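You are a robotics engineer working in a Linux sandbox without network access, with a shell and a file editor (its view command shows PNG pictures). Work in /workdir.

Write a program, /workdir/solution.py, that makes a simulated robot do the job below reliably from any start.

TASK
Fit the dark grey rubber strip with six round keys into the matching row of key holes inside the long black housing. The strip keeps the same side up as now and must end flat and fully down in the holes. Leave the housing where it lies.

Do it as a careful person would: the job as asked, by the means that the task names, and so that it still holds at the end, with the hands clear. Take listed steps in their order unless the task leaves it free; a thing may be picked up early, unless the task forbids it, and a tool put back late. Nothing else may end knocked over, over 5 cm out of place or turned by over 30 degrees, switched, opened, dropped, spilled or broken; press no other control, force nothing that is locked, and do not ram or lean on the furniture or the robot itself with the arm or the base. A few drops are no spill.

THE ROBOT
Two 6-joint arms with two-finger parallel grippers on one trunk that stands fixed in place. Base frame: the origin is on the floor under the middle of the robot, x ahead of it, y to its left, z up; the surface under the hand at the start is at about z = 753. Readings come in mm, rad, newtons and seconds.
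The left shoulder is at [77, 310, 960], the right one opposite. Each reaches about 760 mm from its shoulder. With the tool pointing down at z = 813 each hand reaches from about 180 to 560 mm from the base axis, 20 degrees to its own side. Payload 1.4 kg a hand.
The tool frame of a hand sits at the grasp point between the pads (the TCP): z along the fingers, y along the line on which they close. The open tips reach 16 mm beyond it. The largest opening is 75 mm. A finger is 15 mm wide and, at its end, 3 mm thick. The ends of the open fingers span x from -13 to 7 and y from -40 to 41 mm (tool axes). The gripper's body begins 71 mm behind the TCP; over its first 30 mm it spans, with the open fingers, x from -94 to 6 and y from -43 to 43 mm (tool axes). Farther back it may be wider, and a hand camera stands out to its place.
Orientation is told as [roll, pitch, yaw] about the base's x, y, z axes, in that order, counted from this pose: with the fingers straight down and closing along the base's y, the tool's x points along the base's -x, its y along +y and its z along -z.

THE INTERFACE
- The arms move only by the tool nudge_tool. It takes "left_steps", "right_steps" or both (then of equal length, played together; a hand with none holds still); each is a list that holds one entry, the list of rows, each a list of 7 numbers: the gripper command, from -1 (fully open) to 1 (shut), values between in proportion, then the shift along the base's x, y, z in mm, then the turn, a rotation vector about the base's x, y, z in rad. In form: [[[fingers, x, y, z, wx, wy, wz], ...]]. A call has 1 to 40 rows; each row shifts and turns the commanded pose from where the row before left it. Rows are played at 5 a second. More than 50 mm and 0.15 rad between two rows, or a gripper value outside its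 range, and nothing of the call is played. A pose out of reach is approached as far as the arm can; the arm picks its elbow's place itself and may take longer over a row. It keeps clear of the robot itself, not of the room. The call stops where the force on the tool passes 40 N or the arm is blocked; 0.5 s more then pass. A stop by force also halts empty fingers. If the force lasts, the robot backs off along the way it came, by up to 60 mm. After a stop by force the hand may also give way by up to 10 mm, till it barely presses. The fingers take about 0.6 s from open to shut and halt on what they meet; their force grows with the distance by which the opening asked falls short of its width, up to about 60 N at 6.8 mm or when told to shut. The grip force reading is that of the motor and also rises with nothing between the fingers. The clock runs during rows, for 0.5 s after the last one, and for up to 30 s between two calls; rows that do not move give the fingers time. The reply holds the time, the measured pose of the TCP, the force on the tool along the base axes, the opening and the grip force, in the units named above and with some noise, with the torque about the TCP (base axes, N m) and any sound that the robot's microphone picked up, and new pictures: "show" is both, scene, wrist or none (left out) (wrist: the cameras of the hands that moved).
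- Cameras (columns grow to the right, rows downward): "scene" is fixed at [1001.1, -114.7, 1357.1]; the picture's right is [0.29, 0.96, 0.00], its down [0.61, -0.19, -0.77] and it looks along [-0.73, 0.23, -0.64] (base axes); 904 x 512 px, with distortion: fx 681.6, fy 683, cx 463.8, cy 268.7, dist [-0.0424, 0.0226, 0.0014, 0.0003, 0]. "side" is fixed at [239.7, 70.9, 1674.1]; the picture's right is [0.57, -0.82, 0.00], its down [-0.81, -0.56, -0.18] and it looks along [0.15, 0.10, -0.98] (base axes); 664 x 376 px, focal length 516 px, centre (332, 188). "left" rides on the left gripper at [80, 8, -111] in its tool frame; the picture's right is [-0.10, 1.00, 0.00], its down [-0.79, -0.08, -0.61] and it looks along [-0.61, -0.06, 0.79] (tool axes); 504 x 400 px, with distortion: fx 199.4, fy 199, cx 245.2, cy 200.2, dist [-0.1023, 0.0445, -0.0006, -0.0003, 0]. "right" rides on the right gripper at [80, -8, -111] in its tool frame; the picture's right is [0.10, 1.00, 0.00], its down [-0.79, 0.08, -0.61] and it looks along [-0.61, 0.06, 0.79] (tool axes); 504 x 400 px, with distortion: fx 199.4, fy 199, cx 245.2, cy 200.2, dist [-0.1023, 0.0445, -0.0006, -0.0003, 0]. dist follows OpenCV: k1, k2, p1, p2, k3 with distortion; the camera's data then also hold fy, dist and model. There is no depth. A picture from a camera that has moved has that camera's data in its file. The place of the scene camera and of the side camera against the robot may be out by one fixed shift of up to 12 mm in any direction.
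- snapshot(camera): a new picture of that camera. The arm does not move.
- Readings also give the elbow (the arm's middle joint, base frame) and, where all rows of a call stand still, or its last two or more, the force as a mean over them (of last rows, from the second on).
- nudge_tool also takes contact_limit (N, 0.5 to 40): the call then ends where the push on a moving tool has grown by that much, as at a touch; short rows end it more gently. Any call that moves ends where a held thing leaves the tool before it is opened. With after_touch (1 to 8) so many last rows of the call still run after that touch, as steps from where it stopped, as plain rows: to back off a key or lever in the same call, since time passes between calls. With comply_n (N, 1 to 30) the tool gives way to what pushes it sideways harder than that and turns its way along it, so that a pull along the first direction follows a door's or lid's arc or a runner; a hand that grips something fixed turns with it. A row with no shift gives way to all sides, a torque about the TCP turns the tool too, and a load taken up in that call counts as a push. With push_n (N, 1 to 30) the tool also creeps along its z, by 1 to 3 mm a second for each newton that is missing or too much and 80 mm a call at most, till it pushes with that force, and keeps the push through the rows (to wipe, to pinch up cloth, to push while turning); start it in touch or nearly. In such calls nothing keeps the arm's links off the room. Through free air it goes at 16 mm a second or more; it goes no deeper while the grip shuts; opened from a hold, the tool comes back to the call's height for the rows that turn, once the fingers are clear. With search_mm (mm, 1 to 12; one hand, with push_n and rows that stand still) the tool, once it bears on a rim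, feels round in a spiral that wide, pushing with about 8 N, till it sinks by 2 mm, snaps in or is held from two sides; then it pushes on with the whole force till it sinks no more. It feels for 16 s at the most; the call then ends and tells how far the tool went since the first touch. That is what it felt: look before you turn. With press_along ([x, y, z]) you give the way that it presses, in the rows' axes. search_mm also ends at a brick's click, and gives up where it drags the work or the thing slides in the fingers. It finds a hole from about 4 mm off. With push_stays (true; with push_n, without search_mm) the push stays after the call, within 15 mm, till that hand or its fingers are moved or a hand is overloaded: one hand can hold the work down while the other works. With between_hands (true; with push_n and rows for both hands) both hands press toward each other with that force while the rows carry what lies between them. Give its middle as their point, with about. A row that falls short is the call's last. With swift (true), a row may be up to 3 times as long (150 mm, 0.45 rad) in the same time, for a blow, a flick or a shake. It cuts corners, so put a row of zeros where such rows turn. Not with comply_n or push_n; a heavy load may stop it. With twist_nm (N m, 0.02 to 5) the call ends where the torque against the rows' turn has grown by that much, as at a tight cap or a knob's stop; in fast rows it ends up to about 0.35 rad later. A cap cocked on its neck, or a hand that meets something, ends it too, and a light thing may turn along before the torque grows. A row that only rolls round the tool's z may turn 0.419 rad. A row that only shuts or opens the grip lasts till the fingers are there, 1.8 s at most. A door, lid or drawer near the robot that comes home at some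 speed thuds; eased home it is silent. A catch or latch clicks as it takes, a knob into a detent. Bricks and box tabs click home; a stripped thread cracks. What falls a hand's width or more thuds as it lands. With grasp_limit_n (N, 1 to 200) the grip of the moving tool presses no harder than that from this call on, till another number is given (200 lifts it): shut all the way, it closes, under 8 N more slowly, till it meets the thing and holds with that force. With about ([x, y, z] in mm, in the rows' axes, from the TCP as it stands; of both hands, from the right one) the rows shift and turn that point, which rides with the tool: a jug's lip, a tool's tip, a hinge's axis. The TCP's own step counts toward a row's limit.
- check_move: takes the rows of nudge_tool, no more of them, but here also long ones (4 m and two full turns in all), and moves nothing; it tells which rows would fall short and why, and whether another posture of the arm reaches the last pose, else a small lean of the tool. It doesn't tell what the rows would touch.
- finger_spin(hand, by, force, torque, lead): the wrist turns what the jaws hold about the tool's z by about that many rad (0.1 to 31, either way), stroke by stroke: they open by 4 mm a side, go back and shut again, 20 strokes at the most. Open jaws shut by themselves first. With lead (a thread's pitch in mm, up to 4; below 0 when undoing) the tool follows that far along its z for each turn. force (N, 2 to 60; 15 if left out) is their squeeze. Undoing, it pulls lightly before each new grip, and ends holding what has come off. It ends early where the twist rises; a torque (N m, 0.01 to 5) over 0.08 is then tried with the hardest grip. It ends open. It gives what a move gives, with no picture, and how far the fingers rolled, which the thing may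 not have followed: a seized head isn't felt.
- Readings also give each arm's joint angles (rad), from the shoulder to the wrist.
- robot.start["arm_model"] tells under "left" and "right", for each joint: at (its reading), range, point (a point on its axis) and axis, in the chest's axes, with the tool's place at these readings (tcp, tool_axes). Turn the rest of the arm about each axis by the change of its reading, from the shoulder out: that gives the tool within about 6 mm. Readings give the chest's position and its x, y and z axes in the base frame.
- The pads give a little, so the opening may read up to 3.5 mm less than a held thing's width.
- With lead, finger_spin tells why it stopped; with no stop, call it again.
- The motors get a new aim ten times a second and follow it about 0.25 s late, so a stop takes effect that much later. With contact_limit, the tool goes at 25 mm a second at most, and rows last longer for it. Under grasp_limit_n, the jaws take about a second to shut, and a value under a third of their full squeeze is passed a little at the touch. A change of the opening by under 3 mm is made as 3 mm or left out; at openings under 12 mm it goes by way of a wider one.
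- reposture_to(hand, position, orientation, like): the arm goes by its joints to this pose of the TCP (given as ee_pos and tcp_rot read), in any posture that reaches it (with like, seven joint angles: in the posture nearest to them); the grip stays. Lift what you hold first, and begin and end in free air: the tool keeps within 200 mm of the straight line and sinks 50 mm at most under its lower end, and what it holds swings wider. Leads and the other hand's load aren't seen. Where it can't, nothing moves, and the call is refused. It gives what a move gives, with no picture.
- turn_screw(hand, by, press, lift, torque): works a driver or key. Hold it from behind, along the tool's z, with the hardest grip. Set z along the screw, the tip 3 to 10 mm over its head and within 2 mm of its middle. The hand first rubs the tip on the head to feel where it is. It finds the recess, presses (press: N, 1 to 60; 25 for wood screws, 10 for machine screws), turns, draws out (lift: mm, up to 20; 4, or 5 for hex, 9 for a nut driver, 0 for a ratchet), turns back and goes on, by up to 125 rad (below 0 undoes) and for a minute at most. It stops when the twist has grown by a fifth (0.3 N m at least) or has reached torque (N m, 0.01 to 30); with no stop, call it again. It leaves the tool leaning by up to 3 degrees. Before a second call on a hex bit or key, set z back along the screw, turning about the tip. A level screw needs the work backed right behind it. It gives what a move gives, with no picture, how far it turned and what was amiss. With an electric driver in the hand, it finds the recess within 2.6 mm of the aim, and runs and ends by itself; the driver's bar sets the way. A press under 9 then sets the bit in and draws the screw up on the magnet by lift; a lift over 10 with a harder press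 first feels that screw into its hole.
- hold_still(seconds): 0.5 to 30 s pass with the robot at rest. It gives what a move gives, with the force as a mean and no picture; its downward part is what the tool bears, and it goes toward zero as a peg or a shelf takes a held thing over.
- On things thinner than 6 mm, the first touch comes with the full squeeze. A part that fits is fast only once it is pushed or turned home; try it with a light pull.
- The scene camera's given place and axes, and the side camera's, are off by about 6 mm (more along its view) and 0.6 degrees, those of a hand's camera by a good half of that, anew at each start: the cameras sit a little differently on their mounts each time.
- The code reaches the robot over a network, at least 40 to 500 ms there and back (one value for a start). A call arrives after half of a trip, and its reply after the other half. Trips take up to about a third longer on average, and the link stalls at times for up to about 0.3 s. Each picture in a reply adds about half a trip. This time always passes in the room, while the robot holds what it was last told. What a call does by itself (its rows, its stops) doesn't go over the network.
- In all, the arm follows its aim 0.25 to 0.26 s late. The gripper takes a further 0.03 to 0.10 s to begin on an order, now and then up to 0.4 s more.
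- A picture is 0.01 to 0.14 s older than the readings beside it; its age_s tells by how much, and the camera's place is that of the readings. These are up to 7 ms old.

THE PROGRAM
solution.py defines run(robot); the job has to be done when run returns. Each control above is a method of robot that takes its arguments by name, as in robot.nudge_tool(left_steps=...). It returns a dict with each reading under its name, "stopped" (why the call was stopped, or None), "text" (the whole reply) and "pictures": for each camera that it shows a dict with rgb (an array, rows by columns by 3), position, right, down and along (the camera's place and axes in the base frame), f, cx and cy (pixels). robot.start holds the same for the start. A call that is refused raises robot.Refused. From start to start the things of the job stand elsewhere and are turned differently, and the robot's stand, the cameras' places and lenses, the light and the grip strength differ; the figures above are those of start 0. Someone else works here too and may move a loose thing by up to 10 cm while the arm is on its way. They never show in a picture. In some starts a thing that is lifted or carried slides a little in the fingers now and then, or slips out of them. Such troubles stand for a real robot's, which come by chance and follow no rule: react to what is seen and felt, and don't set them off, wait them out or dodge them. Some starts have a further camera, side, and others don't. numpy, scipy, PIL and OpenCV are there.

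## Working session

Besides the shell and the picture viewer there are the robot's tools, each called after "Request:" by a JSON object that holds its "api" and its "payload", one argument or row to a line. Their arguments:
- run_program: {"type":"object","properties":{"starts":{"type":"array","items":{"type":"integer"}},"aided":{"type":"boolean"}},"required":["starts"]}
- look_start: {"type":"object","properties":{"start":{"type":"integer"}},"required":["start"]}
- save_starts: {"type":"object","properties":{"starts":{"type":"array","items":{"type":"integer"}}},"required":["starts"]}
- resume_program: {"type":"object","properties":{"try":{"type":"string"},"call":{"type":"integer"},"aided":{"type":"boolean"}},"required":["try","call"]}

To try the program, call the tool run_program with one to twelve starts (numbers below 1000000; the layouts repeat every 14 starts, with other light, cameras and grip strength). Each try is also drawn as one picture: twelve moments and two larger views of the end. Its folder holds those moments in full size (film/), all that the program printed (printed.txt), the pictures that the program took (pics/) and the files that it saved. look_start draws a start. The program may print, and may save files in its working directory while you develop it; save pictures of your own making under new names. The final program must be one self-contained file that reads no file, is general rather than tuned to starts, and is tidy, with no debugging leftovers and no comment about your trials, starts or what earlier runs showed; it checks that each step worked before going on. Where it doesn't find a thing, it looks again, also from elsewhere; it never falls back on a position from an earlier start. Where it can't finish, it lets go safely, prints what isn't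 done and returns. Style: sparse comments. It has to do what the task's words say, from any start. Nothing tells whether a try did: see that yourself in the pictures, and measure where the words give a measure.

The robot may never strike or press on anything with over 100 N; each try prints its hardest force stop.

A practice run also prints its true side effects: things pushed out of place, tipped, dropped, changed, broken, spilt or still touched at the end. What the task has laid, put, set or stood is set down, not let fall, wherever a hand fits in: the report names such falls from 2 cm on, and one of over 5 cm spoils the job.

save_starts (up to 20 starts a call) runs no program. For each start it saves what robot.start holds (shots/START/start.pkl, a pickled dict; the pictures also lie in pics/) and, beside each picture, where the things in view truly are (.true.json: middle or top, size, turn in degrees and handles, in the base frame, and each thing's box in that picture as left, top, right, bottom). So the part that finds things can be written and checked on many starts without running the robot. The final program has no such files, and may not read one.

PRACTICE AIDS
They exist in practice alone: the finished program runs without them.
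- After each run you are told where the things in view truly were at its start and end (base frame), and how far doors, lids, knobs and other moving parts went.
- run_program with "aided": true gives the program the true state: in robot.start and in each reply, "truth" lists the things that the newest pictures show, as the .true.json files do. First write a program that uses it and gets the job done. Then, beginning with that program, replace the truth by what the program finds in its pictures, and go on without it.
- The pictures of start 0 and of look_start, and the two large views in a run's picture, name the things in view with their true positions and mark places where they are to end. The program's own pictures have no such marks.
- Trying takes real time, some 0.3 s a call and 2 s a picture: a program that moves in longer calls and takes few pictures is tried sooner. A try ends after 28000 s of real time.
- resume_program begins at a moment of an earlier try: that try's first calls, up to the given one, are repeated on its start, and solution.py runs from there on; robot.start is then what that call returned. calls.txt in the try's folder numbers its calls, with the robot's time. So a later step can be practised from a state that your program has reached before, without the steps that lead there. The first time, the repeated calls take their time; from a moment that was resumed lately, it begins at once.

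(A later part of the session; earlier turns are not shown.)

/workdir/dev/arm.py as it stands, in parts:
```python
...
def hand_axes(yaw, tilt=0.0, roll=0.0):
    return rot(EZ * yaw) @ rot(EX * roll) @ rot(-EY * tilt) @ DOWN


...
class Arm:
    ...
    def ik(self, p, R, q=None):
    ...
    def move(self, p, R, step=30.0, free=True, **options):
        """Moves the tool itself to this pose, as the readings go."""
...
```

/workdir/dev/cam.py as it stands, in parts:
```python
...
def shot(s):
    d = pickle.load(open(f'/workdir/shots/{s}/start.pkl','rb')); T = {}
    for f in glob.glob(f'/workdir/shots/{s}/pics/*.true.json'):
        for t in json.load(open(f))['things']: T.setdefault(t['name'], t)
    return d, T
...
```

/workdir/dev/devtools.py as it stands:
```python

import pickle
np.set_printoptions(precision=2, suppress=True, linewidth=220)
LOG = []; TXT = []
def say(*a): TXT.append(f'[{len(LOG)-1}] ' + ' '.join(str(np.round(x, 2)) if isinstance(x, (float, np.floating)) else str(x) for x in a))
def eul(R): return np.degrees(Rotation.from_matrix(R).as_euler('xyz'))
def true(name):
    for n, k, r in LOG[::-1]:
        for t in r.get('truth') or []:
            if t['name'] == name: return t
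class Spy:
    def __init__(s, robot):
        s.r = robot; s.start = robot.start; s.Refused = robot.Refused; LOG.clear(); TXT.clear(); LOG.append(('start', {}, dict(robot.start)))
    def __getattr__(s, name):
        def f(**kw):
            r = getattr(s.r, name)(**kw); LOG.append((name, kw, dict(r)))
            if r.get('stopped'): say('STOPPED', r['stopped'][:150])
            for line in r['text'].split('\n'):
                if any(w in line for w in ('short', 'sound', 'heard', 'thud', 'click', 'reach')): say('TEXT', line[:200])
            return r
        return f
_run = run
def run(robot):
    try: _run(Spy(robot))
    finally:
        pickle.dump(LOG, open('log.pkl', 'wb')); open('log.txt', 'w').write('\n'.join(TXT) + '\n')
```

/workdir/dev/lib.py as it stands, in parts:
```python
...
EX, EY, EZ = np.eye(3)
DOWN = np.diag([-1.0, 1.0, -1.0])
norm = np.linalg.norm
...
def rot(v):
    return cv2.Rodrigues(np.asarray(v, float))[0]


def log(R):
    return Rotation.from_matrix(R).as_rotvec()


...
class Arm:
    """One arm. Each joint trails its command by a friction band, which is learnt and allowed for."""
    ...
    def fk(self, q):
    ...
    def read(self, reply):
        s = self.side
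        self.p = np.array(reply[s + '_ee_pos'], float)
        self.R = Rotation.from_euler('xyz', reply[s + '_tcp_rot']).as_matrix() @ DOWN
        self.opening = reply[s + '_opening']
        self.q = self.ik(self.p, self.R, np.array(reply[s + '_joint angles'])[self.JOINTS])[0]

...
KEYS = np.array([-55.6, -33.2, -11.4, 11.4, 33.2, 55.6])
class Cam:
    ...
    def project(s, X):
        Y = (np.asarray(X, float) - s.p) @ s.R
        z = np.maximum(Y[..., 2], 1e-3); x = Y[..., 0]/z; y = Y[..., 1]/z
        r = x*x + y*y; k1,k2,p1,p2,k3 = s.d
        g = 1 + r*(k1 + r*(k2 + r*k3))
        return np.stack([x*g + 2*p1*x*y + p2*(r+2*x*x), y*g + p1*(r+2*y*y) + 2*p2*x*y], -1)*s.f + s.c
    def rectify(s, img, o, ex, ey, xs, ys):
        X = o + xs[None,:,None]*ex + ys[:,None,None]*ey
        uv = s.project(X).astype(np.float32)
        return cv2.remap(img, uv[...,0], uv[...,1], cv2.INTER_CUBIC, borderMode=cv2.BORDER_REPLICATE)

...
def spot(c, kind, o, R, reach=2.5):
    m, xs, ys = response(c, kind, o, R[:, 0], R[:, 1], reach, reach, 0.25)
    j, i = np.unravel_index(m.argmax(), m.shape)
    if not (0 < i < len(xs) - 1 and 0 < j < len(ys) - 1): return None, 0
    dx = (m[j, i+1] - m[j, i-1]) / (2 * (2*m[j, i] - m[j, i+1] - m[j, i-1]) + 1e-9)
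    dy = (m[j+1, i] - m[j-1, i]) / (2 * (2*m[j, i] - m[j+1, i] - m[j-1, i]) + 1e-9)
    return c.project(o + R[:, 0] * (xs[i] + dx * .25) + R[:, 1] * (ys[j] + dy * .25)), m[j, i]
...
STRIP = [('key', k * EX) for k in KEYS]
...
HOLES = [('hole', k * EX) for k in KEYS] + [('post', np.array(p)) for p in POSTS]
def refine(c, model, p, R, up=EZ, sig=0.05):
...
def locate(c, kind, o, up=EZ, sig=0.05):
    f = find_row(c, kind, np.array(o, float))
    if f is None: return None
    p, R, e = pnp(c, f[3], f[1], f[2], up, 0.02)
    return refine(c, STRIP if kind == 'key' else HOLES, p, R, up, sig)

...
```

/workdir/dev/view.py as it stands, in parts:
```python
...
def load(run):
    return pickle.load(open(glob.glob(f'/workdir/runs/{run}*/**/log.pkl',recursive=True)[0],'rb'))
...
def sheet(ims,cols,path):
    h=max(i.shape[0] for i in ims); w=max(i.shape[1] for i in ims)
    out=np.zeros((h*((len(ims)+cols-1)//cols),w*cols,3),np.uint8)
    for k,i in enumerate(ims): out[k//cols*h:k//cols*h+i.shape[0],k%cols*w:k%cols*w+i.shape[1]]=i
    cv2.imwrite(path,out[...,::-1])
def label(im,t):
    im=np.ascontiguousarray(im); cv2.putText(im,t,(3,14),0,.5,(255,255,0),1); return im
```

View /tmp/a.png

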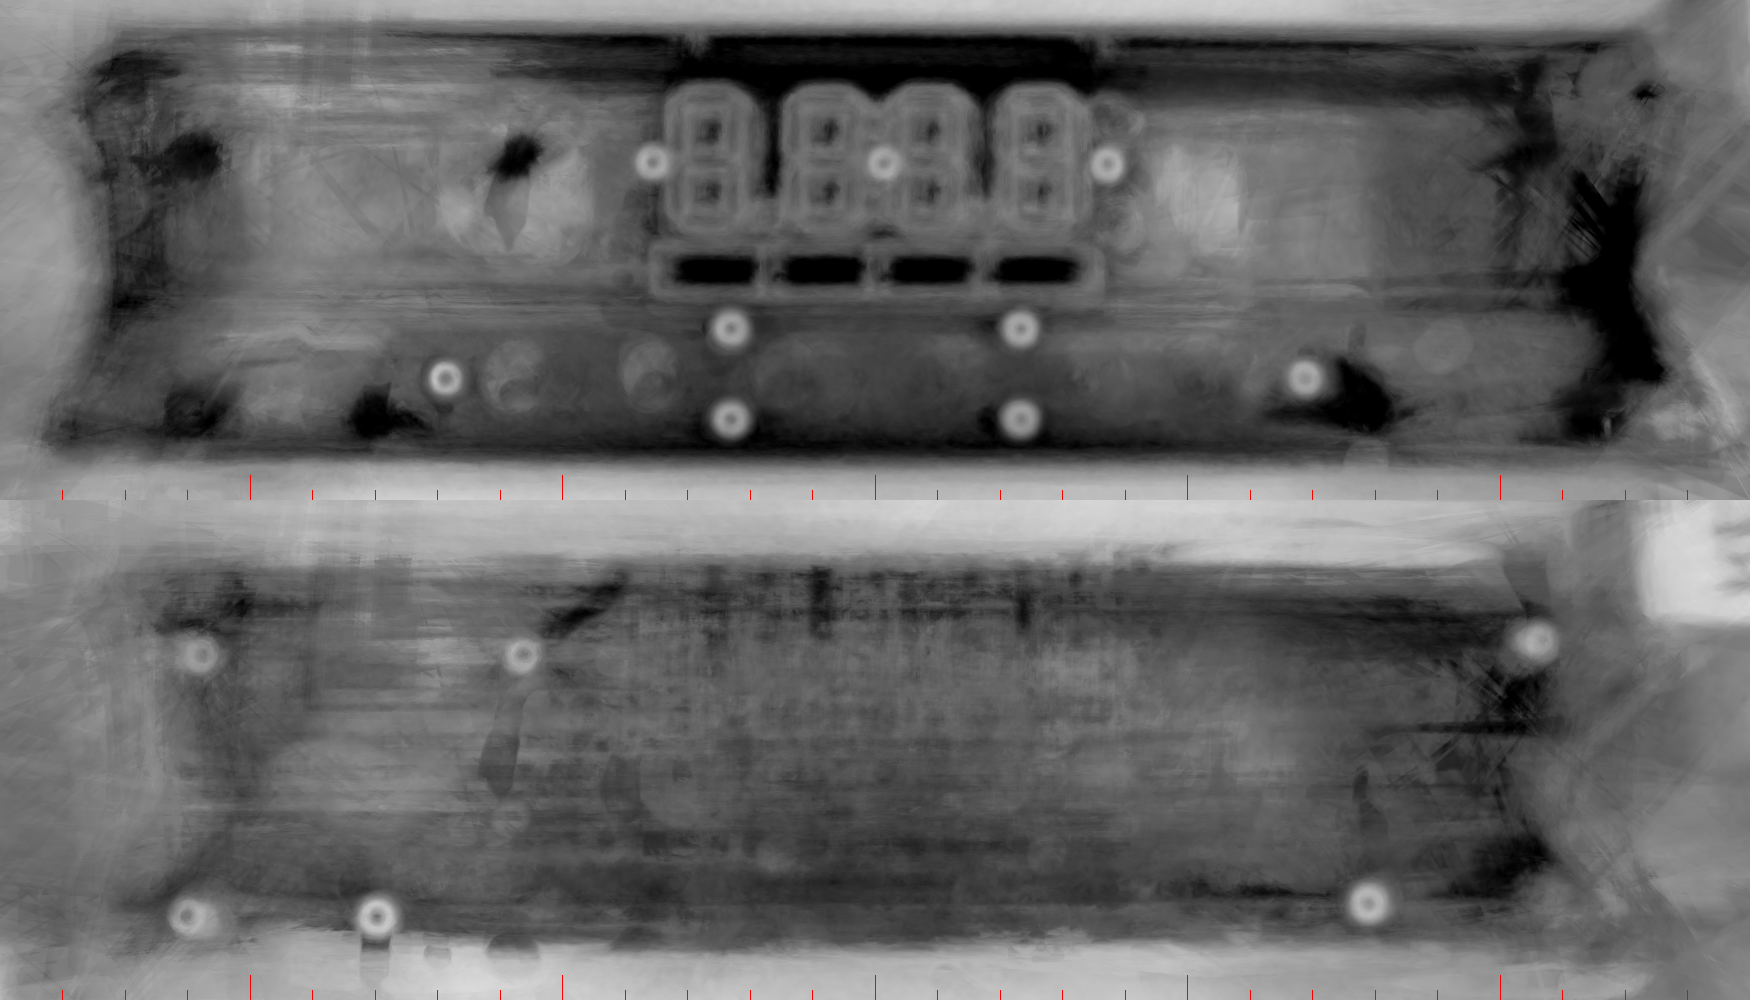

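```bash
cd /workdir/dev; cat > m4.py <<'EOF'
from lib import *; from view import *
import pickle, lib
from scipy.sparse import lil_matrix
np.set_printoptions(precision=2,suppress=True,linewidth=200)
V=pickle.load(open('V.pkl','rb'))
M=HOLES+[('post',np.array(p)) for p in [(-35.7,-34.2,6.3),(1.3,-33.9,6.3),(37.1,-33.8,6.3),(-108,-35.4,21),(-56.3,-35.4,21),(105.6,-37.6,21),(-110,6.4,21),(-79.7,6.6,21),(78.9,4.5,21)]]
X=np.array([m[1] for m in M]); poses=[(v[4],v[5]) for v in V]
for it in range(3):
    O=[]
    for k,v in enumerate(V):
        c=v[3]; p,R=poses[k]
        for j,m in enumerate(M):
            uv,q=spot(c,m[0],p+R@X[j],R,2.5 if it==0 else 1.5)
            if q>.72: O.append((k,j,uv,q))
    K=np.array([o[0] for o in O]); Jx=np.array([o[1] for o in O]); UV=np.array([o[2] for o in O]); n=len(M)*3
    def res(x):
        Y=X+x[:n].reshape(-1,3); out=np.zeros((len(O),2))
        for k,v in enumerate(V):
            d=x[n+6*k:n+6*k+6]; out[K==k]=v[3].project(Y[Jx[K==k]]@(rot(d[3:]/100)@poses[k][1]).T+poses[k][0]+d[:3])
        sh=Y[6:15]; pl=np.linalg.lstsq(np.c_[sh[:,:2],np.ones(9)],sh[:,2],rcond=None)[0]
        return np.r_[(out-UV).ravel()/.2,Y[:6].mean(0)*100,(Y[:6,0]@KEYS/(KEYS@KEYS)-1)*5000,Y[:6,1]@KEYS,Y[:6,2]@KEYS,pl[1]*3000]
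    S=lil_matrix((2*len(O)+7,n+6*len(V)))
    for i,(k,j,_,_) in enumerate(O): S[2*i:2*i+2,3*j:3*j+3]=1; S[2*i:2*i+2,n+6*k:n+6*k+6]=1
    S[-7:,:n]=1
    s=least_squares(res,np.zeros(n+6*len(V)),jac_sparsity=S,loss='soft_l1',max_nfev=40,x_scale='jac',tr_options=dict(atol=1e-9,btol=1e-9,maxiter=2000))
    X=X+s.x[:n].reshape(-1,3); poses=[(p+s.x[n+6*k:n+6*k+3],rot(s.x[n+6*k+3:n+6*k+6]/100)@R) for k,(p,R) in enumerate(poses)]
    e=s.fun[:-7].reshape(-1,2)*.2; print(len(O),e.std(0))
for j in range(len(M)): print(M[j][0],X[j],(Jx==j).sum(),e[Jx==j].std(0),np.mean([o[3] for o in O if o[1]==j]).round(2))
pickle.dump((X,poses),open('BA.pkl','wb'))
EOF
time python3 m4.py
cat > m5.py <<'EOF'
from lib import *; from view import *
import pickle,types
np.set_printoptions(precision=2,suppress=True,linewidth=200)
V=pickle.load(open('V.pkl','rb')); X,poses=pickle.load(open('BA.pkl','rb'))
for run,h,yaw in (('011_start11',[420,12,757],0),('011_start13',[405,-16,757],-177)):
  L=load(run)
  for side in ('left','right'):
    A=Arm(types.SimpleNamespace(start=L[0][2]),side); D=[]
    for v,(p,R) in zip(V,poses):
        if v[0]!=run or v[1]!=side: continue
        A.read(L[v[2]][2]); c=v[3]
        D.append((A.q.copy(),A.R.T@(c.p-A.p),A.R.T@c.R,c.R.T@(p-c.p),c.R.T@R))
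    def res(x,mode):
        out=[]
        for q,cp,cR,p,R in D:
            tp,tR,_=A.fk(q+(x[11:17] if 'j' in mode else 0))
            if 'b' in mode: tR=rot(x[17:20])@tR
            tR=tR@rot(x[3:6]); C=tR@cR
            out.append(np.r_[tp+tR@(cp+x[:3])+C@p*(1+x[10])-h-x[6:9],log(C@R@rot(-EZ*(np.radians(yaw)+x[9])))*200])
        return np.r_[np.ravel(out),x[11:20]*3,x[:3]*.02,x[6:9]*.05,x[3:6]*3]
    for mode in ('','j','b'):
        s=least_squares(res,np.zeros(20),args=(mode,)); x=s.x; e=s.fun[:6*len(D)].reshape(-1,6)
        print(run,side,mode or '-','rms',e[:,:3].std(0),np.degrees(e[:,3:].std(0)/200),'cam',x[:3],np.degrees(x[3:6]),'obj',x[6:9],np.degrees(x[9]).round(1),'sc',x[10].round(3),np.degrees(x[11:17]) if mode=='j' else np.degrees(x[17:]) if mode else '')
EOF
python3 m5.py
```

```text
899 [0.19 0.16]
910 [0.18 0.15]
910 [0.18 0.15]
hole [-55.42   0.02   0.12] 58 [0.16 0.12] 0.93
hole [-33.18  -0.01  -0.  ] 61 [0.2  0.15] 0.93
hole [-11.54  -0.01  -0.12] 62 [0.18 0.2 ] 0.94
hole [11.14 -0.02 -0.1 ] 61 [0.17 0.18] 0.93
hole [33.14  0.01 -0.03] 59 [0.2  0.15] 0.92
hole [55.85  0.01  0.13] 54 [0.25 0.2 ] 0.9
post [-68.39   0.4    6.35] 37 [0.13 0.14] 0.9
post [-23.24  -7.44   6.14] 55 [0.28 0.15] 0.88
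post [-23.24   6.8    6.18] 57 [0.12 0.17] 0.9
post [23.13 -7.47  6.11] 50 [0.16 0.1 ] 0.9
post [23.08  6.75  6.08] 52 [0.13 0.15] 0.91
post [68.76  0.26  6.22] 34 [0.2  0.09] 0.88
post [-35.64 -33.77   6.39] 34 [0.11 0.15] 0.81
post [  1.21 -33.89   6.19] 40 [0.24 0.12] 0.83
post [ 37.1  -33.92   5.97] 31 [0.12 0.25] 0.84
post [-107.15  -34.78   22.05] 20 [0.11 0.07] 0.85
post [-56.64 -34.79  22.07] 26 [0.13 0.08] 0.83
post [106.76 -38.04  19.84] 39 [0.09 0.07] 0.83
post [-109.19    6.44   19.24] 21 [0.11 0.07] 0.83
post [-79.37   6.32  21.05] 25 [0.17 0.09] 0.84
post [78.87  4.29 21.04] 34 [0.21 0.17] 0.85
011_start11 left - rms [1.05 1.85 2.52] [0.39 1.05 0.24] cam [ 2.06 -1.31 -3.75] [-3.88  0.26 -0.42] obj [ -8.73 -10.96   8.81] -1.6 sc 0.024 
011_start11 left j rms [0.6  0.92 1.26] [0.24 0.19 0.17] cam [-1.65  3.69 -5.4 ] [ 0.34 -0.7  -1.38] obj [-13.01  10.39   5.55] 0.1 sc 0.006 [-0.11  1.01  0.54  2.19  3.1   0.96]
011_start11 left b rms [1.05 1.79 2.32] [0.29 0.61 0.3 ] cam [ 3.48  2.52 -1.58] [ 0.79 -0.95 -0.42] obj [-10.25  -6.95   6.66] -1.4 sc 0.024 [4.61 1.73 0.76]
011_start11 right - rms [0.74 1.03 0.71] [0.43 0.24 0.12] cam [ 2.31 -2.09 -6.03] [ 0.   -1.07  0.16] obj [-1.56  1.94  9.3 ] 0.1 sc 0.014 
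011_start11 right j rms [0.63 0.91 0.64] [0.15 0.22 0.17] cam [ 3.31 -2.17 -4.96] [ 0.15 -0.03  0.21] obj [1.59 1.39 6.63] -0.1 sc 0.029 [-0.08 -0.96  1.45 -1.5   0.56 -0.03]
011_start11 right b rms [0.73 1.   0.63] [0.12 0.22 0.13] cam [ 1.16 -1.91 -6.02] [0.14 0.09 0.23] obj [-0.31  2.11  9.39] 0.1 sc 0.013 [ 0.14 -1.25  0.06]
011_start13 left - rms [0.65 1.48 2.04] [0.88 0.35 0.19] cam [  1.09   2.33 -15.12] [ 0.24  1.9  -2.03] obj [-1.39 -9.48  6.52] -1.3 sc 0.03 
011_start13 left j rms [0.63 0.87 0.74] [0.3  0.19 0.16] cam [  2.67   1.67 -13.43] [-0.11 -0.89 -1.18] obj [-3.66  2.97 -0.55] 0.9 sc 0.013 [-2.14  0.38  1.78 -0.03 -2.08  1.  ]
011_start13 left b rms [0.67 1.47 1.71] [0.53 0.18 0.21] cam [  4.27   1.87 -15.07] [-0.29 -0.95 -2.8 ] obj [ -4.62 -10.37   6.45] -1.3 sc 0.03 [-0.75  2.9  -0.82]
011_start13 right - rms [0.75 0.97 0.44] [0.38 0.32 0.21] cam [-0.55 -6.28 -6.76] [-0.16 -0.01 -1.42] obj [-1.44  0.44 12.03] 0.1 sc 0.008 
011_start13 right j rms [0.68 0.86 0.4 ] [0.37 0.23 0.22] cam [ 0.27 -5.35 -5.6 ] [ 0.49 -0.11 -0.47] obj [-1.19 -0.9   8.78] -0.2 sc 0.018 [-0.44 -0.58  1.18 -0.87 -0.65 -1.06]
011_start13 right b rms [0.76 0.94 0.47] [0.37 0.26 0.25] cam [-0.77 -5.64 -6.48] [ 0.23  0.08 -2.03] obj [-1.24  1.13 11.84] -0.1 sc 0.008 [ 0.46 -0.06 -0.78]
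real	0m10.489s
user	0m10.410s
sys	0m0.188s
```

```bash
cd /workdir/dev; cat > m6.py <<'EOF'
from lib import *; from view import *
import pickle
np.set_printoptions(precision=2,suppress=True,linewidth=200)
V=pickle.load(open('V.pkl','rb')); X,poses=pickle.load(open('BA.pkl','rb'))
ims=[]
for run,s,yaw in (('011_start13',[329,129,768],134),('002',[392,53,765],-49),('011_start11',[382,70,768],34)):
    D=[]
    for v,(p,R) in zip(V,poses):
        if v[0]!=run: continue
        c=v[3]; f=locate(c,'key',s,R[:,2],.01)
        if not f or len(f[2])<6: continue
        if f[1][:,0]@rot(EZ*np.radians(yaw))[:,0]<0: f=refine(c,STRIP,f[0],f[1]@rot(EZ*np.pi),R[:,2],.01)
        if not f or len(f[2])<6 or f[3].std()>.2: continue
        D.append((c,p,R,f))
    P=[]
    for j in range(6):
        x0=D[0][2].T@(D[0][3][0]+D[0][3][1]@STRIP[j][1]-D[0][1])
        P.append(least_squares(lambda x:np.ravel([c.project(p+R@x)-f[2][j][1] for c,p,R,f in D]),x0,loss='soft_l1',f_scale=.5).x)
    P=np.array(P); d=P[-1]-P[0]; d/=norm(d); print(run,len(D),(P-P.mean(0))@d,'z',P[:,2])
    print('   resid along', np.mean([[ (c.project(f[0]+f[1]@(STRIP[j][1]+EX))-c.project(f[0]+f[1]@STRIP[j][1]))@f[3][j]/norm(c.project(f[0]+f[1]@(STRIP[j][1]+EX))-c.project(f[0]+f[1]@STRIP[j][1]))**2 for j in range(6)] for c,p,R,f in D],0))
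    if run=='011_start13':
      for z in (1,0,-1,-2):
        st=[c.rectify(c.grey,f[0]+f[1]@[0,0,z],f[1][:,0],f[1][:,1],np.arange(-72,72,.1),np.arange(-11,11,.1)) for c,p,R,f in D]
        im=np.median(st,0); im=np.clip((im-5)*40,0,255).astype(np.uint8); im=np.dstack([im]*3).copy()
        for x in range(-70,71,10): cv2.line(im,(int((x+72)*10),210),(int((x+72)*10),220),(255,0,0))
        ims.append(im)
sheet(ims,1,'/tmp/a.png')
EOF
python3 m6.py
```

```text
011_start13 5 [-54.87 -32.6  -11.21  11.12  32.76  54.79] z [0.65 0.57 0.81 1.02 1.25 1.62]
   resid along [-0.04 -0.07  0.02  0.23  0.02 -0.08]
002 6 [-55.4  -33.08 -11.52  11.16  33.15  55.69] z [2.   2.01 1.72 1.77 1.43 0.9 ]
   resid along [-0.04 -0.06  0.05  0.21 -0.   -0.11]
011_start11 14 [-55.48 -32.4   -9.95  13.97  33.45  50.41] z [ 0.61  5.25 12.34 27.12 37.33 35.72]
   resid along [-0.04 -0.01  0.08  0.18 -0.03 -0.18]
```

View /tmp/a.png

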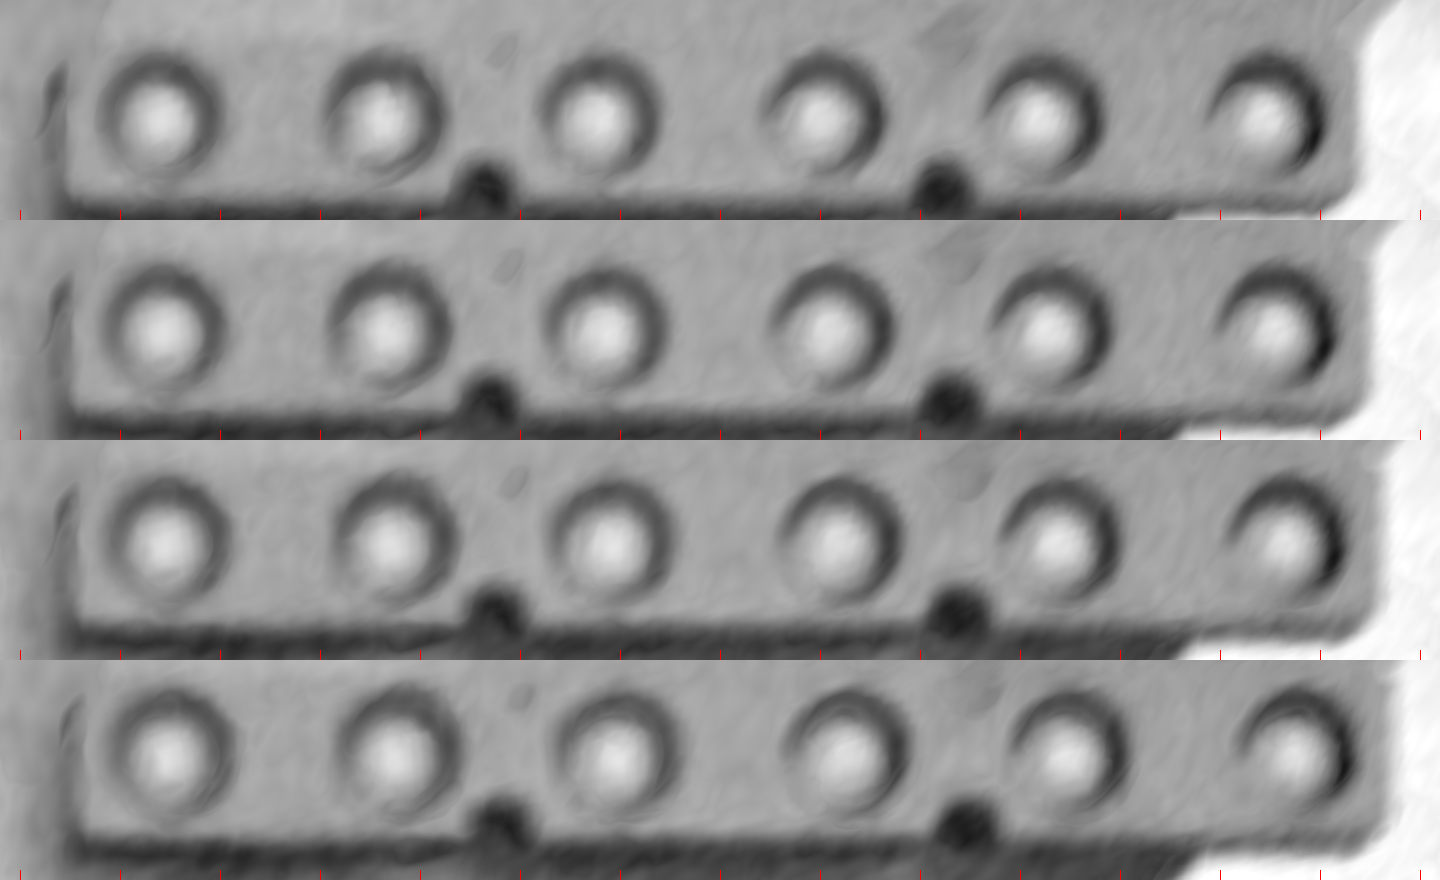

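```bash
cd /workdir/dev; cat > m7.py <<'EOF'
from lib import *; from view import *
import types
ims=[]
for run,k in (('011_start11',-7),('011_start13',-7),('011_start11',-1)):
    L=load(run); r=L[k][2] if L[k][2].get('pictures') else L[k+1][2]
    c=Cam(r['pictures']['left']); p=np.array(r['left_ee_pos']); R=Rotation.from_euler('xyz',r['left_tcp_rot']).as_matrix()@DOWN
    im=gam(c.rectify(c.rgb,p+R@[6.5,0,0],R[:,1],R[:,2],np.arange(-40,40,.125),np.arange(-50,30,.125)),.55).copy()
    for z in range(-50,31,5):
        for y in range(-40,41,5): cv2.circle(im,(int((y+40)*8),int((z+50)*8)),1 if y or z else 3,(255,0,0),-1)
    ims.append(label(im,str(r['left_opening'])))
sheet(ims,3,'/tmp/a.png')
EOF
python3 m7.py
```

```text
(no output)
```

View /tmp/a.png

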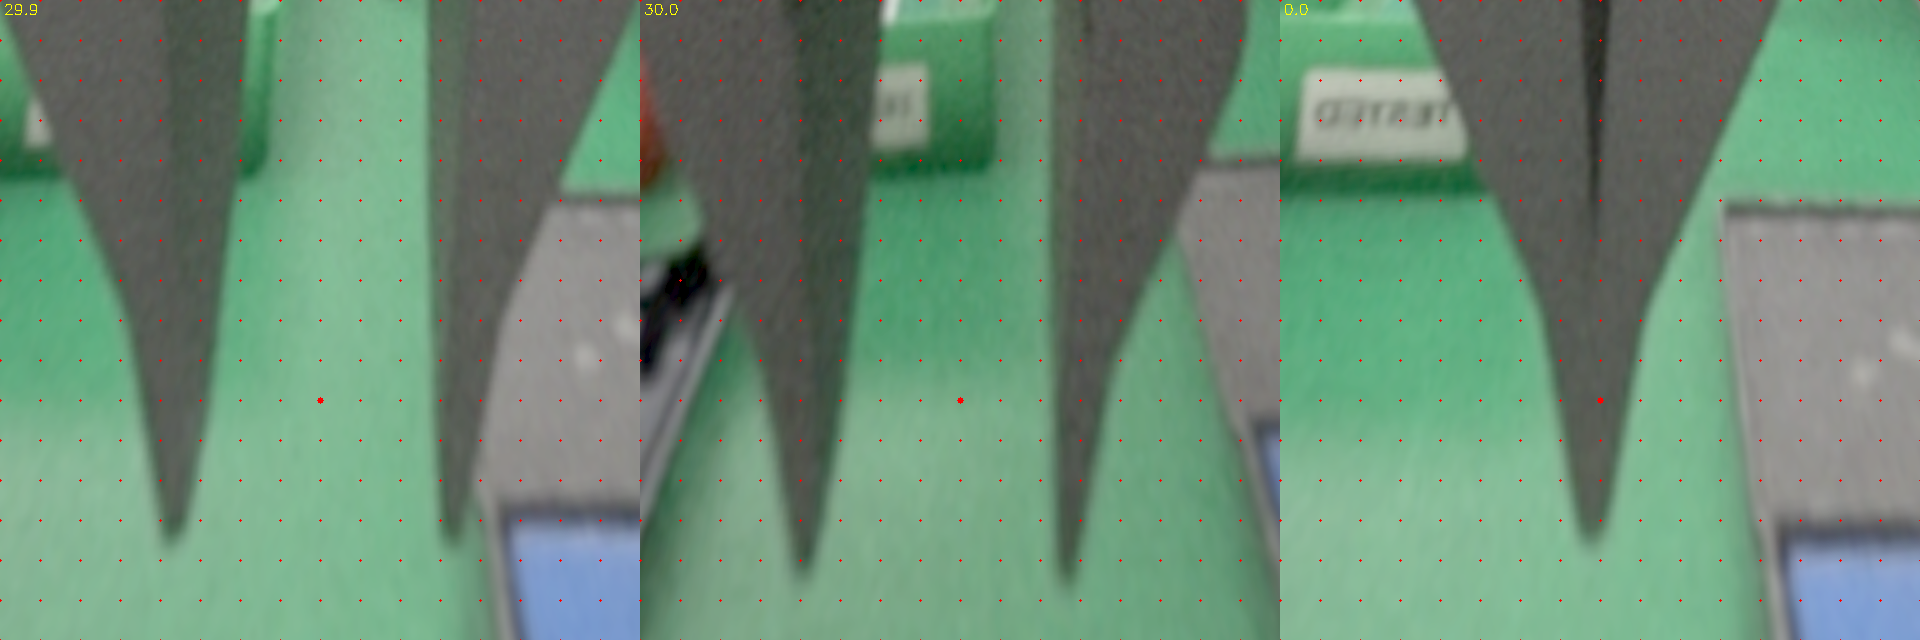

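```bash
cd /workdir/dev; cat > e7.py <<'EOF'

def run(robot):
    rng = np.random.default_rng(1); out = []
    for side, p0 in (('left', [420, 20, 850.]), ('right', [440, -60, 850.])):
        A = Arm(robot, side); R = hand_axes(0, .2); p0 = np.array(p0)
        if side == 'left': Arm(robot, 'right').move(np.array([260, -400, 980.]), hand_axes(0))
        A.move(p0, R); q0 = A.ik(p0, R)[0]; qc = A.ik(*A.aim)[0]
        for mode, n in (('fast', 1), ('slow', 5)):
            for k in range(45):
                new = q0 + rng.uniform(-1, 1, 6) * A.band * 2.2 if k % 3 == 0 else qc + np.sign(new - old) * rng.uniform(0, .004, 6)
                if k % 3 == 0: old = qc
                p, Q = A.fk(new)[:2]; sh, w = (p - A.aim[0]) / n, log(Q @ A.aim[1].T) / n
                qb = A.q; r = robot.nudge_tool(**{side + '_steps': [[[-1, *sh, *w]] * n]}); A.read(r); A.aim = p, Q; q1 = A.q
                if k % 5 == 0: A.read(robot.hold_still(seconds=1.5))
                out.append((side, mode, k, new - qc, q1 - qb, new - q1, A.q - q1)); qc = new
        A.move(np.array([260, 400 if side == 'left' else -400, 980.]), hand_axes(0))
    pickle.dump(out, open('out.pkl', 'wb'))
EOF
cat arm.py vis1.py e7.py devtools.py > ../solution.py
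```

```text
(no output)
```

Request:
{"api": "run_program", "payload": {
  "starts": [11]
}}

```text
start 11: the program ran to its end; ended at 350 s after 221 calls; force stops 0; side effects: none; picture: runs/012_start11/film.png
truly, at the start (base frame, mm): silicone key strip middle [343.0, 102.0, 757.0], turned 25.0 degrees; key holes top [420.0, 12.0, 755.0], turned 0.0 degrees; inspection stamp middle [350.0, 235.0, 792.0], turned 0.0 degrees; lot card middle [316.0, -200.0, 761.0], turned -90.0 degrees; ink pad middle [485.0, 242.0, 761.0], turned -90.0 degrees; panel housing middle [420.0, -9.0, 768.0], turned 0.0 degrees; key strip tray middle [440.0, -200.0, 771.0], turned -92.0 degrees; tester mains plug middle [645.0, 288.0, 819.0], turned 0.0 degrees; circuit board middle [364.0, -357.0, 793.0], turned -135.0 degrees; circuit board middle [379.0, -349.0, 766.0], turned -105.0 degrees; circuit board middle [411.0, -346.0, 765.0], turned -149.0 degrees; circuit board middle [366.0, -376.0, 783.0], turned -93.0 degrees; circuit board middle [423.0, -354.0, 784.0], turned -115.0 degrees; circuit board middle [446.0, -351.0, 772.0], turned 94.0 degrees; circuit board middle [393.0, -399.0, 774.0], turned -126.0 degrees; green tested bin middle [650.0, 70.0, 783.0], turned -91.0 degrees
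truly, at the end (base frame, mm): silicone key strip middle [343.0, 102.0, 757.0], turned 25.0 degrees; key holes top [420.0, 12.0, 755.0], turned 0.0 degrees; inspection stamp middle [350.0, 235.0, 792.0], turned 0.0 degrees; screw dish middle [547.0, -705.0, 769.0], turned -86.0 degrees; circuit board middle [402.0, -423.0, 776.0], turned -39.0 degrees; ink pad middle [485.0, 242.0, 761.0], turned -90.0 degrees; circuit board middle [428.0, -419.0, 774.0], turned -139.0 degrees; circuit board middle [393.0, -399.0, 774.0], turned -126.0 degrees; circuit board middle [451.0, -425.0, 776.0], turned -115.0 degrees; circuit board middle [366.0, -376.0, 783.0], turned -93.0 degrees; circuit board middle [478.0, -426.0, 777.0], turned -142.0 degrees; broad dust brush middle [561.0, -540.0, 768.0], turned 92.0 degrees; circuit board middle [364.0, -357.0, 793.0], turned -135.0 degrees; screwdriver bit middle [365.0, -978.0, 771.0], turned to -0.0 degrees (shut 0.0, open 360.0); screw shaker plate middle [546.0, -850.0, 770.0], turned -90.0 degrees; torque ring middle [399.0, -978.0, 771.0], turned to -0.0 degrees (shut -90.0, open 90.0)
truly, parts that move: screwdriver bit turns from 0 (shut) to 360 (open) degrees: -0 at the start, -0 to -0 on the way, -0 at the end; torque ring turns from -90 (shut) to 90 (open) degrees: -0 at the start, -0 to -0 on the way, -0 at the end
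```

```bash
cd /workdir/dev; d=$(ls -d ../runs/* | tail -1); python3 -c "
import pickle,numpy as np,cv2
np.set_printoptions(precision=1,suppress=True,linewidth=200)
O=pickle.load(open('$d/out.pkl','rb'))
im=np.full((600,1800,3),255,np.uint8)
for r,side in enumerate(('left','right')):
  for mode in ('fast','slow'):
    D=[o for o in O if o[0]==side and o[1]==mode]
    dc,dq,lag,cr=[np.array([o[i] for o in D])*1000 for i in (3,4,5,6)]
    print(side,mode,'up',np.array([lag[dq[:,j]>1.5,j].mean() for j in range(6)]),np.array([lag[dq[:,j]>1.5,j].std() for j in range(6)]),'dn',np.array([lag[dq[:,j]<-1.5,j].mean() for j in range(6)]),np.array([lag[dq[:,j]<-1.5,j].std() for j in range(6)]),'creep',cr[::5].std(0))
    for j in range(6):
        cv2.line(im,(300*j+150,300*r),(300*j+150,300*r+300),(200,200,200)); cv2.line(im,(300*j,300*r+150),(300*j+300,300*r+150),(200,200,200)); cv2.rectangle(im,(300*j,300*r),(300*j+300,300*r+300),(0,0,0))
        for a,b in zip(dq[:,j],lag[:,j]): cv2.circle(im,(int(300*j+150+np.clip(a*7,-148,148)),int(300*r+150-b*7)),2,(0,0,255) if mode=='fast' else (255,0,0),-1)
cv2.imwrite('/tmp/a.png',im)
"
```

```text
left fast up [ 1.1  9.6 -2.   3.5  1.   3.9] [ 2.4 10.   4.5  5.1  3.   2. ] dn [ -1.9 -12.4  -5.5   1.9  -0.7  -3. ] [2.6 7.1 5.4 4.2 2.8 2.5] creep [0.5 0.6 1.1 1.  1.  0.3]
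left slow up [ 3.9 13.6  0.  -1.1  2.5  4.4] [1.4 7.7 7.7 4.9 3.1 3. ] dn [ -2.8 -12.2  -3.8  -3.    0.8  -1.9] [1.5 5.5 9.9 6.  1.8 4. ] creep [0.7 0.7 1.6 1.3 1.2 0.7]
right fast up [ 783.1  229.3 -382.4  164.8  131.6  767.5] [ 5.9 11.7 11.3 13.1 12.3  6. ] dn [ 776.1  212.2 -375.8  183.6  151.2  767.6] [ 5.5  5.6 11.4 13.7 11.9  3. ] creep [0.7 0.8 1.  1.3 1.7 0.6]
right slow up [ 779.6  229.8 -383.6  173.3  141.1  764.4] [ 3.5  6.2 10.6 10.9  8.2  5.2] dn [ 776.2  218.5 -379.8  175.4  154.   761.6] [ 4.8  6.1 10.5  8.5 12.9  4.4] creep [0.2 0.2 0.5 0.3 0.7 0.6]
```

View /tmp/a.png

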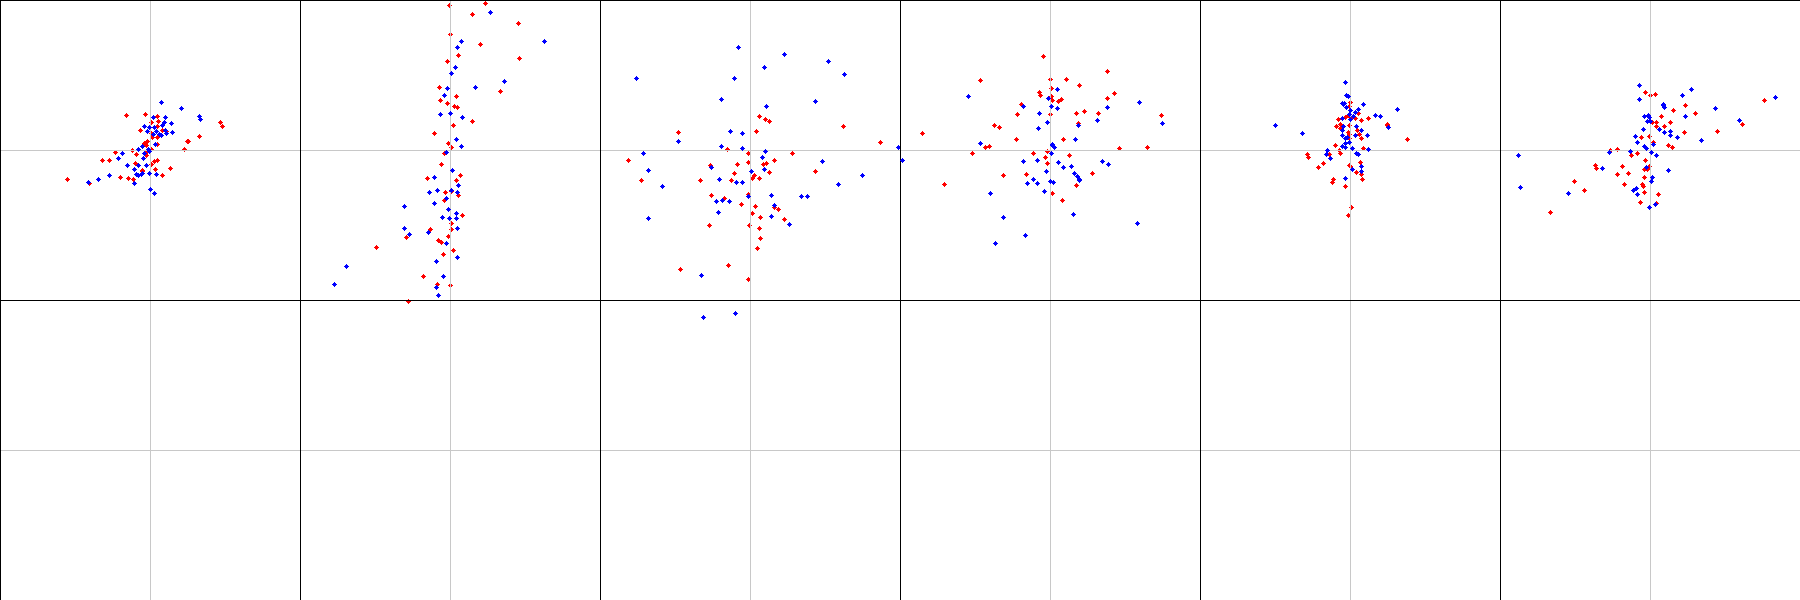

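```bash
cd /workdir/dev; python3 -c "
from lib import *; from view import *
import types
np.set_printoptions(precision=1,suppress=True,linewidth=200)
L=load('012'); A=Arm(types.SimpleNamespace(start=L[0][2]),'left'); cp,cR=A.p,A.R; n=0; q0=None
for name,kw,r in L[1:115]:
    if name=='nudge_tool' and 'left_steps' not in kw: continue
    for row in kw.get('left_steps',[[]])[0]: cp=cp+row[1:4]; cR=rot(row[4:])@cR
    A.read(r); qc=A.ik(cp,cR)[0]; qr=np.array(r['left_joint angles'])[A.JOINTS]
    if q0 is None: q0=qr
    n+=1
    if 56<n<86: print(name[0],'cmd',np.round((qc-q0)*1000).astype(int),'q',np.round((qr-q0)*1000).astype(int),'lag',np.round((qc-qr)*1000).astype(int),A.p-cp,log(A.R@cR.T)*1000)
"
```

```text
h cmd [ -5  -9  -1  12   1 -11] q [ -4   3   0   8  -3 -12] lag [ -1 -12  -1   4   4   1] [-1.6 -0.4 -6.1] [ 2.6 10.5 -1.9]
n cmd [ -8 -12  -1  13   3 -11] q [ -5   3   0  14  -3 -10] lag [ -3 -15  -1  -1   6  -1] [-2.9 -0.5 -6.5] [ 5.9 16.8 -3.8]
n cmd [-11 -14  -1  16   6 -15] q [ -7   3  -2  17   0 -12] lag [ -4 -17   1  -1   6  -3] [-3.  -1.1 -7.2] [ 5.1 16.  -0.6]
n cmd [ 4  8 -8 -8 -3 14] q [ 0  5 -7 -6 -1  7] lag [ 4  3 -1 -2 -2  7] [0.5 2.7 1. ] [ 3.1  0.  -2.8]
n cmd [  7  12 -10 -11  -3  15] q [ 2  3 -7 -7 -1  7] lag [ 5  9 -3 -4 -2  8] [0.4 3.3 2.7] [ 3.8 -1.7 -0.8]
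n cmd [  8  14 -12 -13  -5  17] q [ 5  5 -7 -7 -1 11] lag [ 3  9 -5 -6 -4  6] [-0.4  2.9  3.1] [ 4.9 -2.1 -3.1]
h cmd [  8  14 -12 -13  -5  17] q [ 5  5 -7 -7 -1 11] lag [ 3  9 -5 -6 -4  6] [-0.4  2.8  3.1] [ 4.9 -2.1 -3.1]
n cmd [ 9 -5 18 -8  1  3] q [ 7  5  7 -6 -1  7] lag [  2 -10  11  -2   2  -4] [ 1.7 -0.6 -1.6] [-1.7  2.1  7.7]
n cmd [12 -6 20 -4  3  0] q [ 8  5 23 -6 -1  7] lag [  4 -11  -3   2   4  -7] [-0.8  0.9 -5.1] [ 2.  10.1  9.8]
n cmd [12 -6 21 -3  7  0] q [ 8  3 23 -7 -1  7] lag [ 4 -9 -2  4  8 -7] [-0.7  0.6 -4.9] [-1.8 11.5  8.5]
n cmd [ -1 -28  11  -8  -3 -11] q [  3 -11  19  -6  -1  -5] lag [ -4 -17  -8  -2  -2  -6] [-4.7  1.8 -9.5] [17.8 20.7  2.9]
n cmd [ -2 -30   7  -9  -4 -14] q [  2 -12  12  -6  -5 -14] lag [ -4 -18  -5  -3   1   0] [-4.7  1.6 -9.8] [17.1 22.4 -0.8]
h cmd [ -2 -30   7  -9  -4 -14] q [  2 -12  12  -6  -5 -14] lag [ -4 -18  -5  -3   1   0] [-4.5  1.6 -9.6] [15.1 22.4 -1.2]
n cmd [ -5 -31   4 -12  -5 -17] q [  2 -19   9 -11  -3 -12] lag [ -7 -12  -5  -1  -2  -5] [-4.5 -0.  -6.8] [11.4 15.8 -1.3]
n cmd [ -3 -18   5   4   2   2] q [  0 -18   9  -2  -3  -5] lag [-3  0 -4  6  5  7] [-1.5 -1.8 -0.9] [ -4.6   2.3 -13.1]
n cmd [ -3 -14   6   7   4   3] q [  0 -18  11   0   0  -2] lag [-3  4 -5  7  4  5] [-0.7 -1.9  0.6] [-5.8 -3.8 -8.7]
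n cmd [ -2 -12   7  10   6   4] q [  0 -18  14   8   0   0] lag [-2  6 -7  2  6  4] [-2.1 -0.6  0.8] [-4.1  1.7 -5. ]
n cmd [  7 -28  18  11   7   6] q [  3 -19  12  12   0   4] lag [ 4 -9  6 -1  7  2] [ 0.5  0.5 -3.2] [-1.6  7.8 -0.2]
h cmd [  7 -28  18  11   7   6] q [  5 -19  18   7   2   4] lag [ 2 -9  0  4  5  2] [ 0.1  0.4 -3.7] [0.4 5.8 0.2]
n cmd [  8 -30  20  13   8   8] q [  5 -21  25   8   2   4] lag [ 3 -9 -5  5  6  4] [-1.   1.1 -4.9] [ 2.1  9.8 -3.2]
n cmd [  9 -32  22  15   9  12] q [  5 -25  30  12   4  11] lag [ 4 -7 -8  3  5  1] [-1.5  1.7 -4.6] [ 1.9 12.1  0.9]
n cmd [ 5 16 -1 14  5 15] q [ 5 -7 23  8  2 11] lag [  0  23 -24   6   3   4] [-2.4  1.8  4.7] [-4.9 -4.1 -3.8]
n cmd [ 4 18 -2 11  4 15] q [ 5 -4 19  8  2 11] lag [ -1  22 -21   3   2   4] [-2.7  1.9  4.2] [-2.8 -3.  -4.9]
n cmd [ 2 21 -4  8  3 16] q [ 3  2 12  7  2 16] lag [ -1  19 -16   1   1   0] [-2.7  1.4  4.1] [-1.5 -1.6 -3.1]
h cmd [ 2 21 -4  8  3 16] q [ 3  2 12  7  2 16] lag [ -1  19 -16   1   1   0] [-2.6  1.4  4.1] [-1.5 -1.6 -3.1]
n cmd [ 7 -5 -4 -2  7 14] q [ 5  2 -2  0  4 14] lag [ 2 -7 -2 -2  3  0] [-0.8  1.8 -3. ] [3.7 7.7 0.5]
n cmd [ 9 -6 -7 -3  8 12] q [ 7  2 -7  1  4 14] lag [ 2 -8  0 -4  4 -2] [-1.2  1.9 -3.3] [ 3.2 12.3  5.5]
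n cmd [ 11  -7 -11  -4  11  12] q [ 7  0 -5 -9  4 11] lag [ 4 -7 -6  5  7  1] [-0.5  1.8 -4.8] [0.1 9.4 3.8]
n cmd [ -5 -19  25   9   6 -12] q [ 0 -7 23  5  4 -7] lag [ -5 -12   2   4   2  -5] [-1.6 -1.9 -5.1] [2.1 7.6 0.7]
```

```bash
cd /workdir/dev; cat > f1.py <<'EOF'
from lib import *; from view import *
from cam import shot
np.set_printoptions(precision=2,suppress=True,linewidth=200)
def outline(par):
    zt,t0,zk,t1,t2=par
    z=np.r_[np.linspace(zt-2,zk+2,9),np.linspace(zk-2,-40,9)]
    return np.interp(z,[-40,zk,zt],[t2,t1,t0]),z,zt,t0
def marks(par,w):
    t,z,zt,t0=outline(par); P=[];N=[]
    for s in(-1,1):
        P+=[np.c_[z*0+6.5,s*(w/2+t),z],np.tile([[6.5,s*(w/2+t0*.6),zt]],(1,1))]; N+=[np.tile([0,s,.3],(len(z),1)),np.tile([[0,0,1.]],(1,1))]
    return np.vstack(P),np.vstack(N)
def samp(img,uv):
    sh=uv.shape[:-1]; uv=uv.reshape(-1,2)
    return np.stack([ndimage.map_coordinates(img[...,k],[uv[:,1],uv[:,0]],order=1,mode='nearest') for k in range(3)],-1).reshape(*sh,3)
def coarse(c,p,R,w,par):
    P,N=marks(par,w); img=cv2.GaussianBlur(np.sqrt(c.rgb.astype(np.float32)),(0,0),.7)
    g=np.stack(np.meshgrid(np.arange(-10,11,1.5),np.arange(-10,10.1,.75),np.arange(-14,15,2)),-1).reshape(-1,1,3)
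    a=samp(img,c.project(p+(P+g-N*1.3)@R.T)); b=samp(img,c.project(p+(P+g+N*1.3)@R.T))
    own=np.median(a,1,keepdims=True)
    sc=(np.minimum(norm(a-b,axis=-1),2.5)-np.minimum(norm(a-own,axis=-1),2.5)); sc[:,[18,37]]*=3
    return g[sc.sum(1).argmax(),0],img
def edges(c,img,p,R,w,par,off):
    P,N=marks(par,w); s=np.arange(-2.5,2.51,.1)
    v=samp(img,c.project(p+(P[:,None]+off+N[:,None]*s[:,None])@R.T))
    d=norm(v[:,8:]-v[:,:-8],axis=-1); k=d.argmax(1); ok=(k>0)&(k<d.shape[1]-1)&(d.max(1)>.4)
    uv=c.project(p+(P+off+N*s[4:-4][k][:,None])@R.T)
    r=np.array([np.linalg.inv(c.R)[0]]*0)
    return P+off+N*s[4:-4][k][:,None],ok
def resid(cp,P,N,E):
    Q=cp+(E-cp)*((P[:,0]-cp[0])/(E[:,0]-cp[0]))[:,None]
    return ((Q-P)*N).sum(1)
if __name__=='__main__':
    par=np.array([17,1.8,-11,6.6,19.]); D=[]
    for s in range(40):
        d,T=shot(s)
        for side in('left','right'):
            c=Cam(d['pictures'][side]); p=np.array(d[side+'_ee_pos']); R=Rotation.from_euler('xyz',d[side+'_tcp_rot']).as_matrix()@DOWN
            off,img=coarse(c,p,R,75,par); D.append([c,img,p,R,75,off])
    for it in range(4):
        Es=[edges(c,img,p,R,w,par,off) for c,img,p,R,w,off in D]
        allr=[]
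        for d,(E,ok) in zip(D,Es):
            c,img,p,R,w,off=d; cp=R.T@(c.p-p); P,N=marks(par,w); W=np.ones(38); W[[18,37]]=2
            s=least_squares(lambda x:np.r_[(W*resid(cp,P+x,N,E))[ok]/.2,x/5],off,loss='cauchy'); d[5]=s.x
            allr.append(np.where(ok,resid(cp,P+s.x,N,E),np.nan))
        m=np.nanmedian(allr,0); t,z,zt,t0=outline(par); mm=(m[:18]+m[19:37])/2
        O=np.array([d[5] for d in D]); print(par,'off',np.median(O,0),O.std(0),'mad',np.nanmedian(np.abs(allr))); 
        if it==3: print(z,'\n',m[:19],'\n',m[19:])
        s=least_squares(lambda x:np.r_[np.interp(z,[-40,x[2],x[0]],[x[4],x[3],x[1]])-t-mm,x[0]-zt-(m[18]+m[37])/2],par); par=s.x
    print(np.median(O[::2],0),np.median(O[1::2],0))
    ims=[]
    for c,img,p,R,w,off in D[:24]:
        im=cv2.resize(gam(c.rgb[155:265,110:380]),None,fx=1.5,fy=1.5)
        for u in c.project(p+(marks(par,w)[0]+off)@R.T): cv2.circle(im,(int((u[0]-110+.5)*1.5),int((u[1]-155+.5)*1.5)),1,(255,0,0),-1)
        ims.append(label(im,str(off.round(1))))
    sheet(ims,4,'/tmp/a.png')
EOF
time python3 f1.py
```

```text
[ 17.    1.8 -11.    6.6  19. ] off [ 1.39  0.02 -4.99] [2.86 2.1  4.04] mad 0.20589740760281394
[17.    1.48 -9.58  6.29 19.05] off [ 1.57 -0.09 -5.07] [2.95 2.09 4.33] mad 0.1560418265730604
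[17.    1.51 -9.31  6.2  19.09] off [ 1.4  -0.07 -4.63] [3.   2.1  4.83] mad 0.15624653823024995
[17.    1.53 -9.08  6.16 19.08] off [ 1.33 -0.14 -4.76] [ 4.73  2.12 13.36] mad 0.14861999426368394
[ 15.    12.24   9.48   6.72   3.96   1.2   -1.56  -4.32  -7.08 -11.08 -14.7  -18.31 -21.93 -25.54 -29.16 -32.77 -36.39 -40.  ] 
 [ 0.02 -0.02  0.02 -0.   -0.06 -0.   -0.   -0.02  0.03  0.01  0.01 -0.01  0.01  0.04  0.03  0.08  0.07  0.02 -0.  ] 
 [ 0.01  0.01  0.06  0.05 -0.02  0.01 -0.    0.    0.01 -0.01 -0.02 -0.06 -0.   -0.03 -0.02  0.    0.01  0.01  0.  ]
[ 1.12 -0.27 -4.35] [ 1.45  0.08 -5.24]
real	0m11.397s
user	0m9.358s
sys	0m1.694s
```

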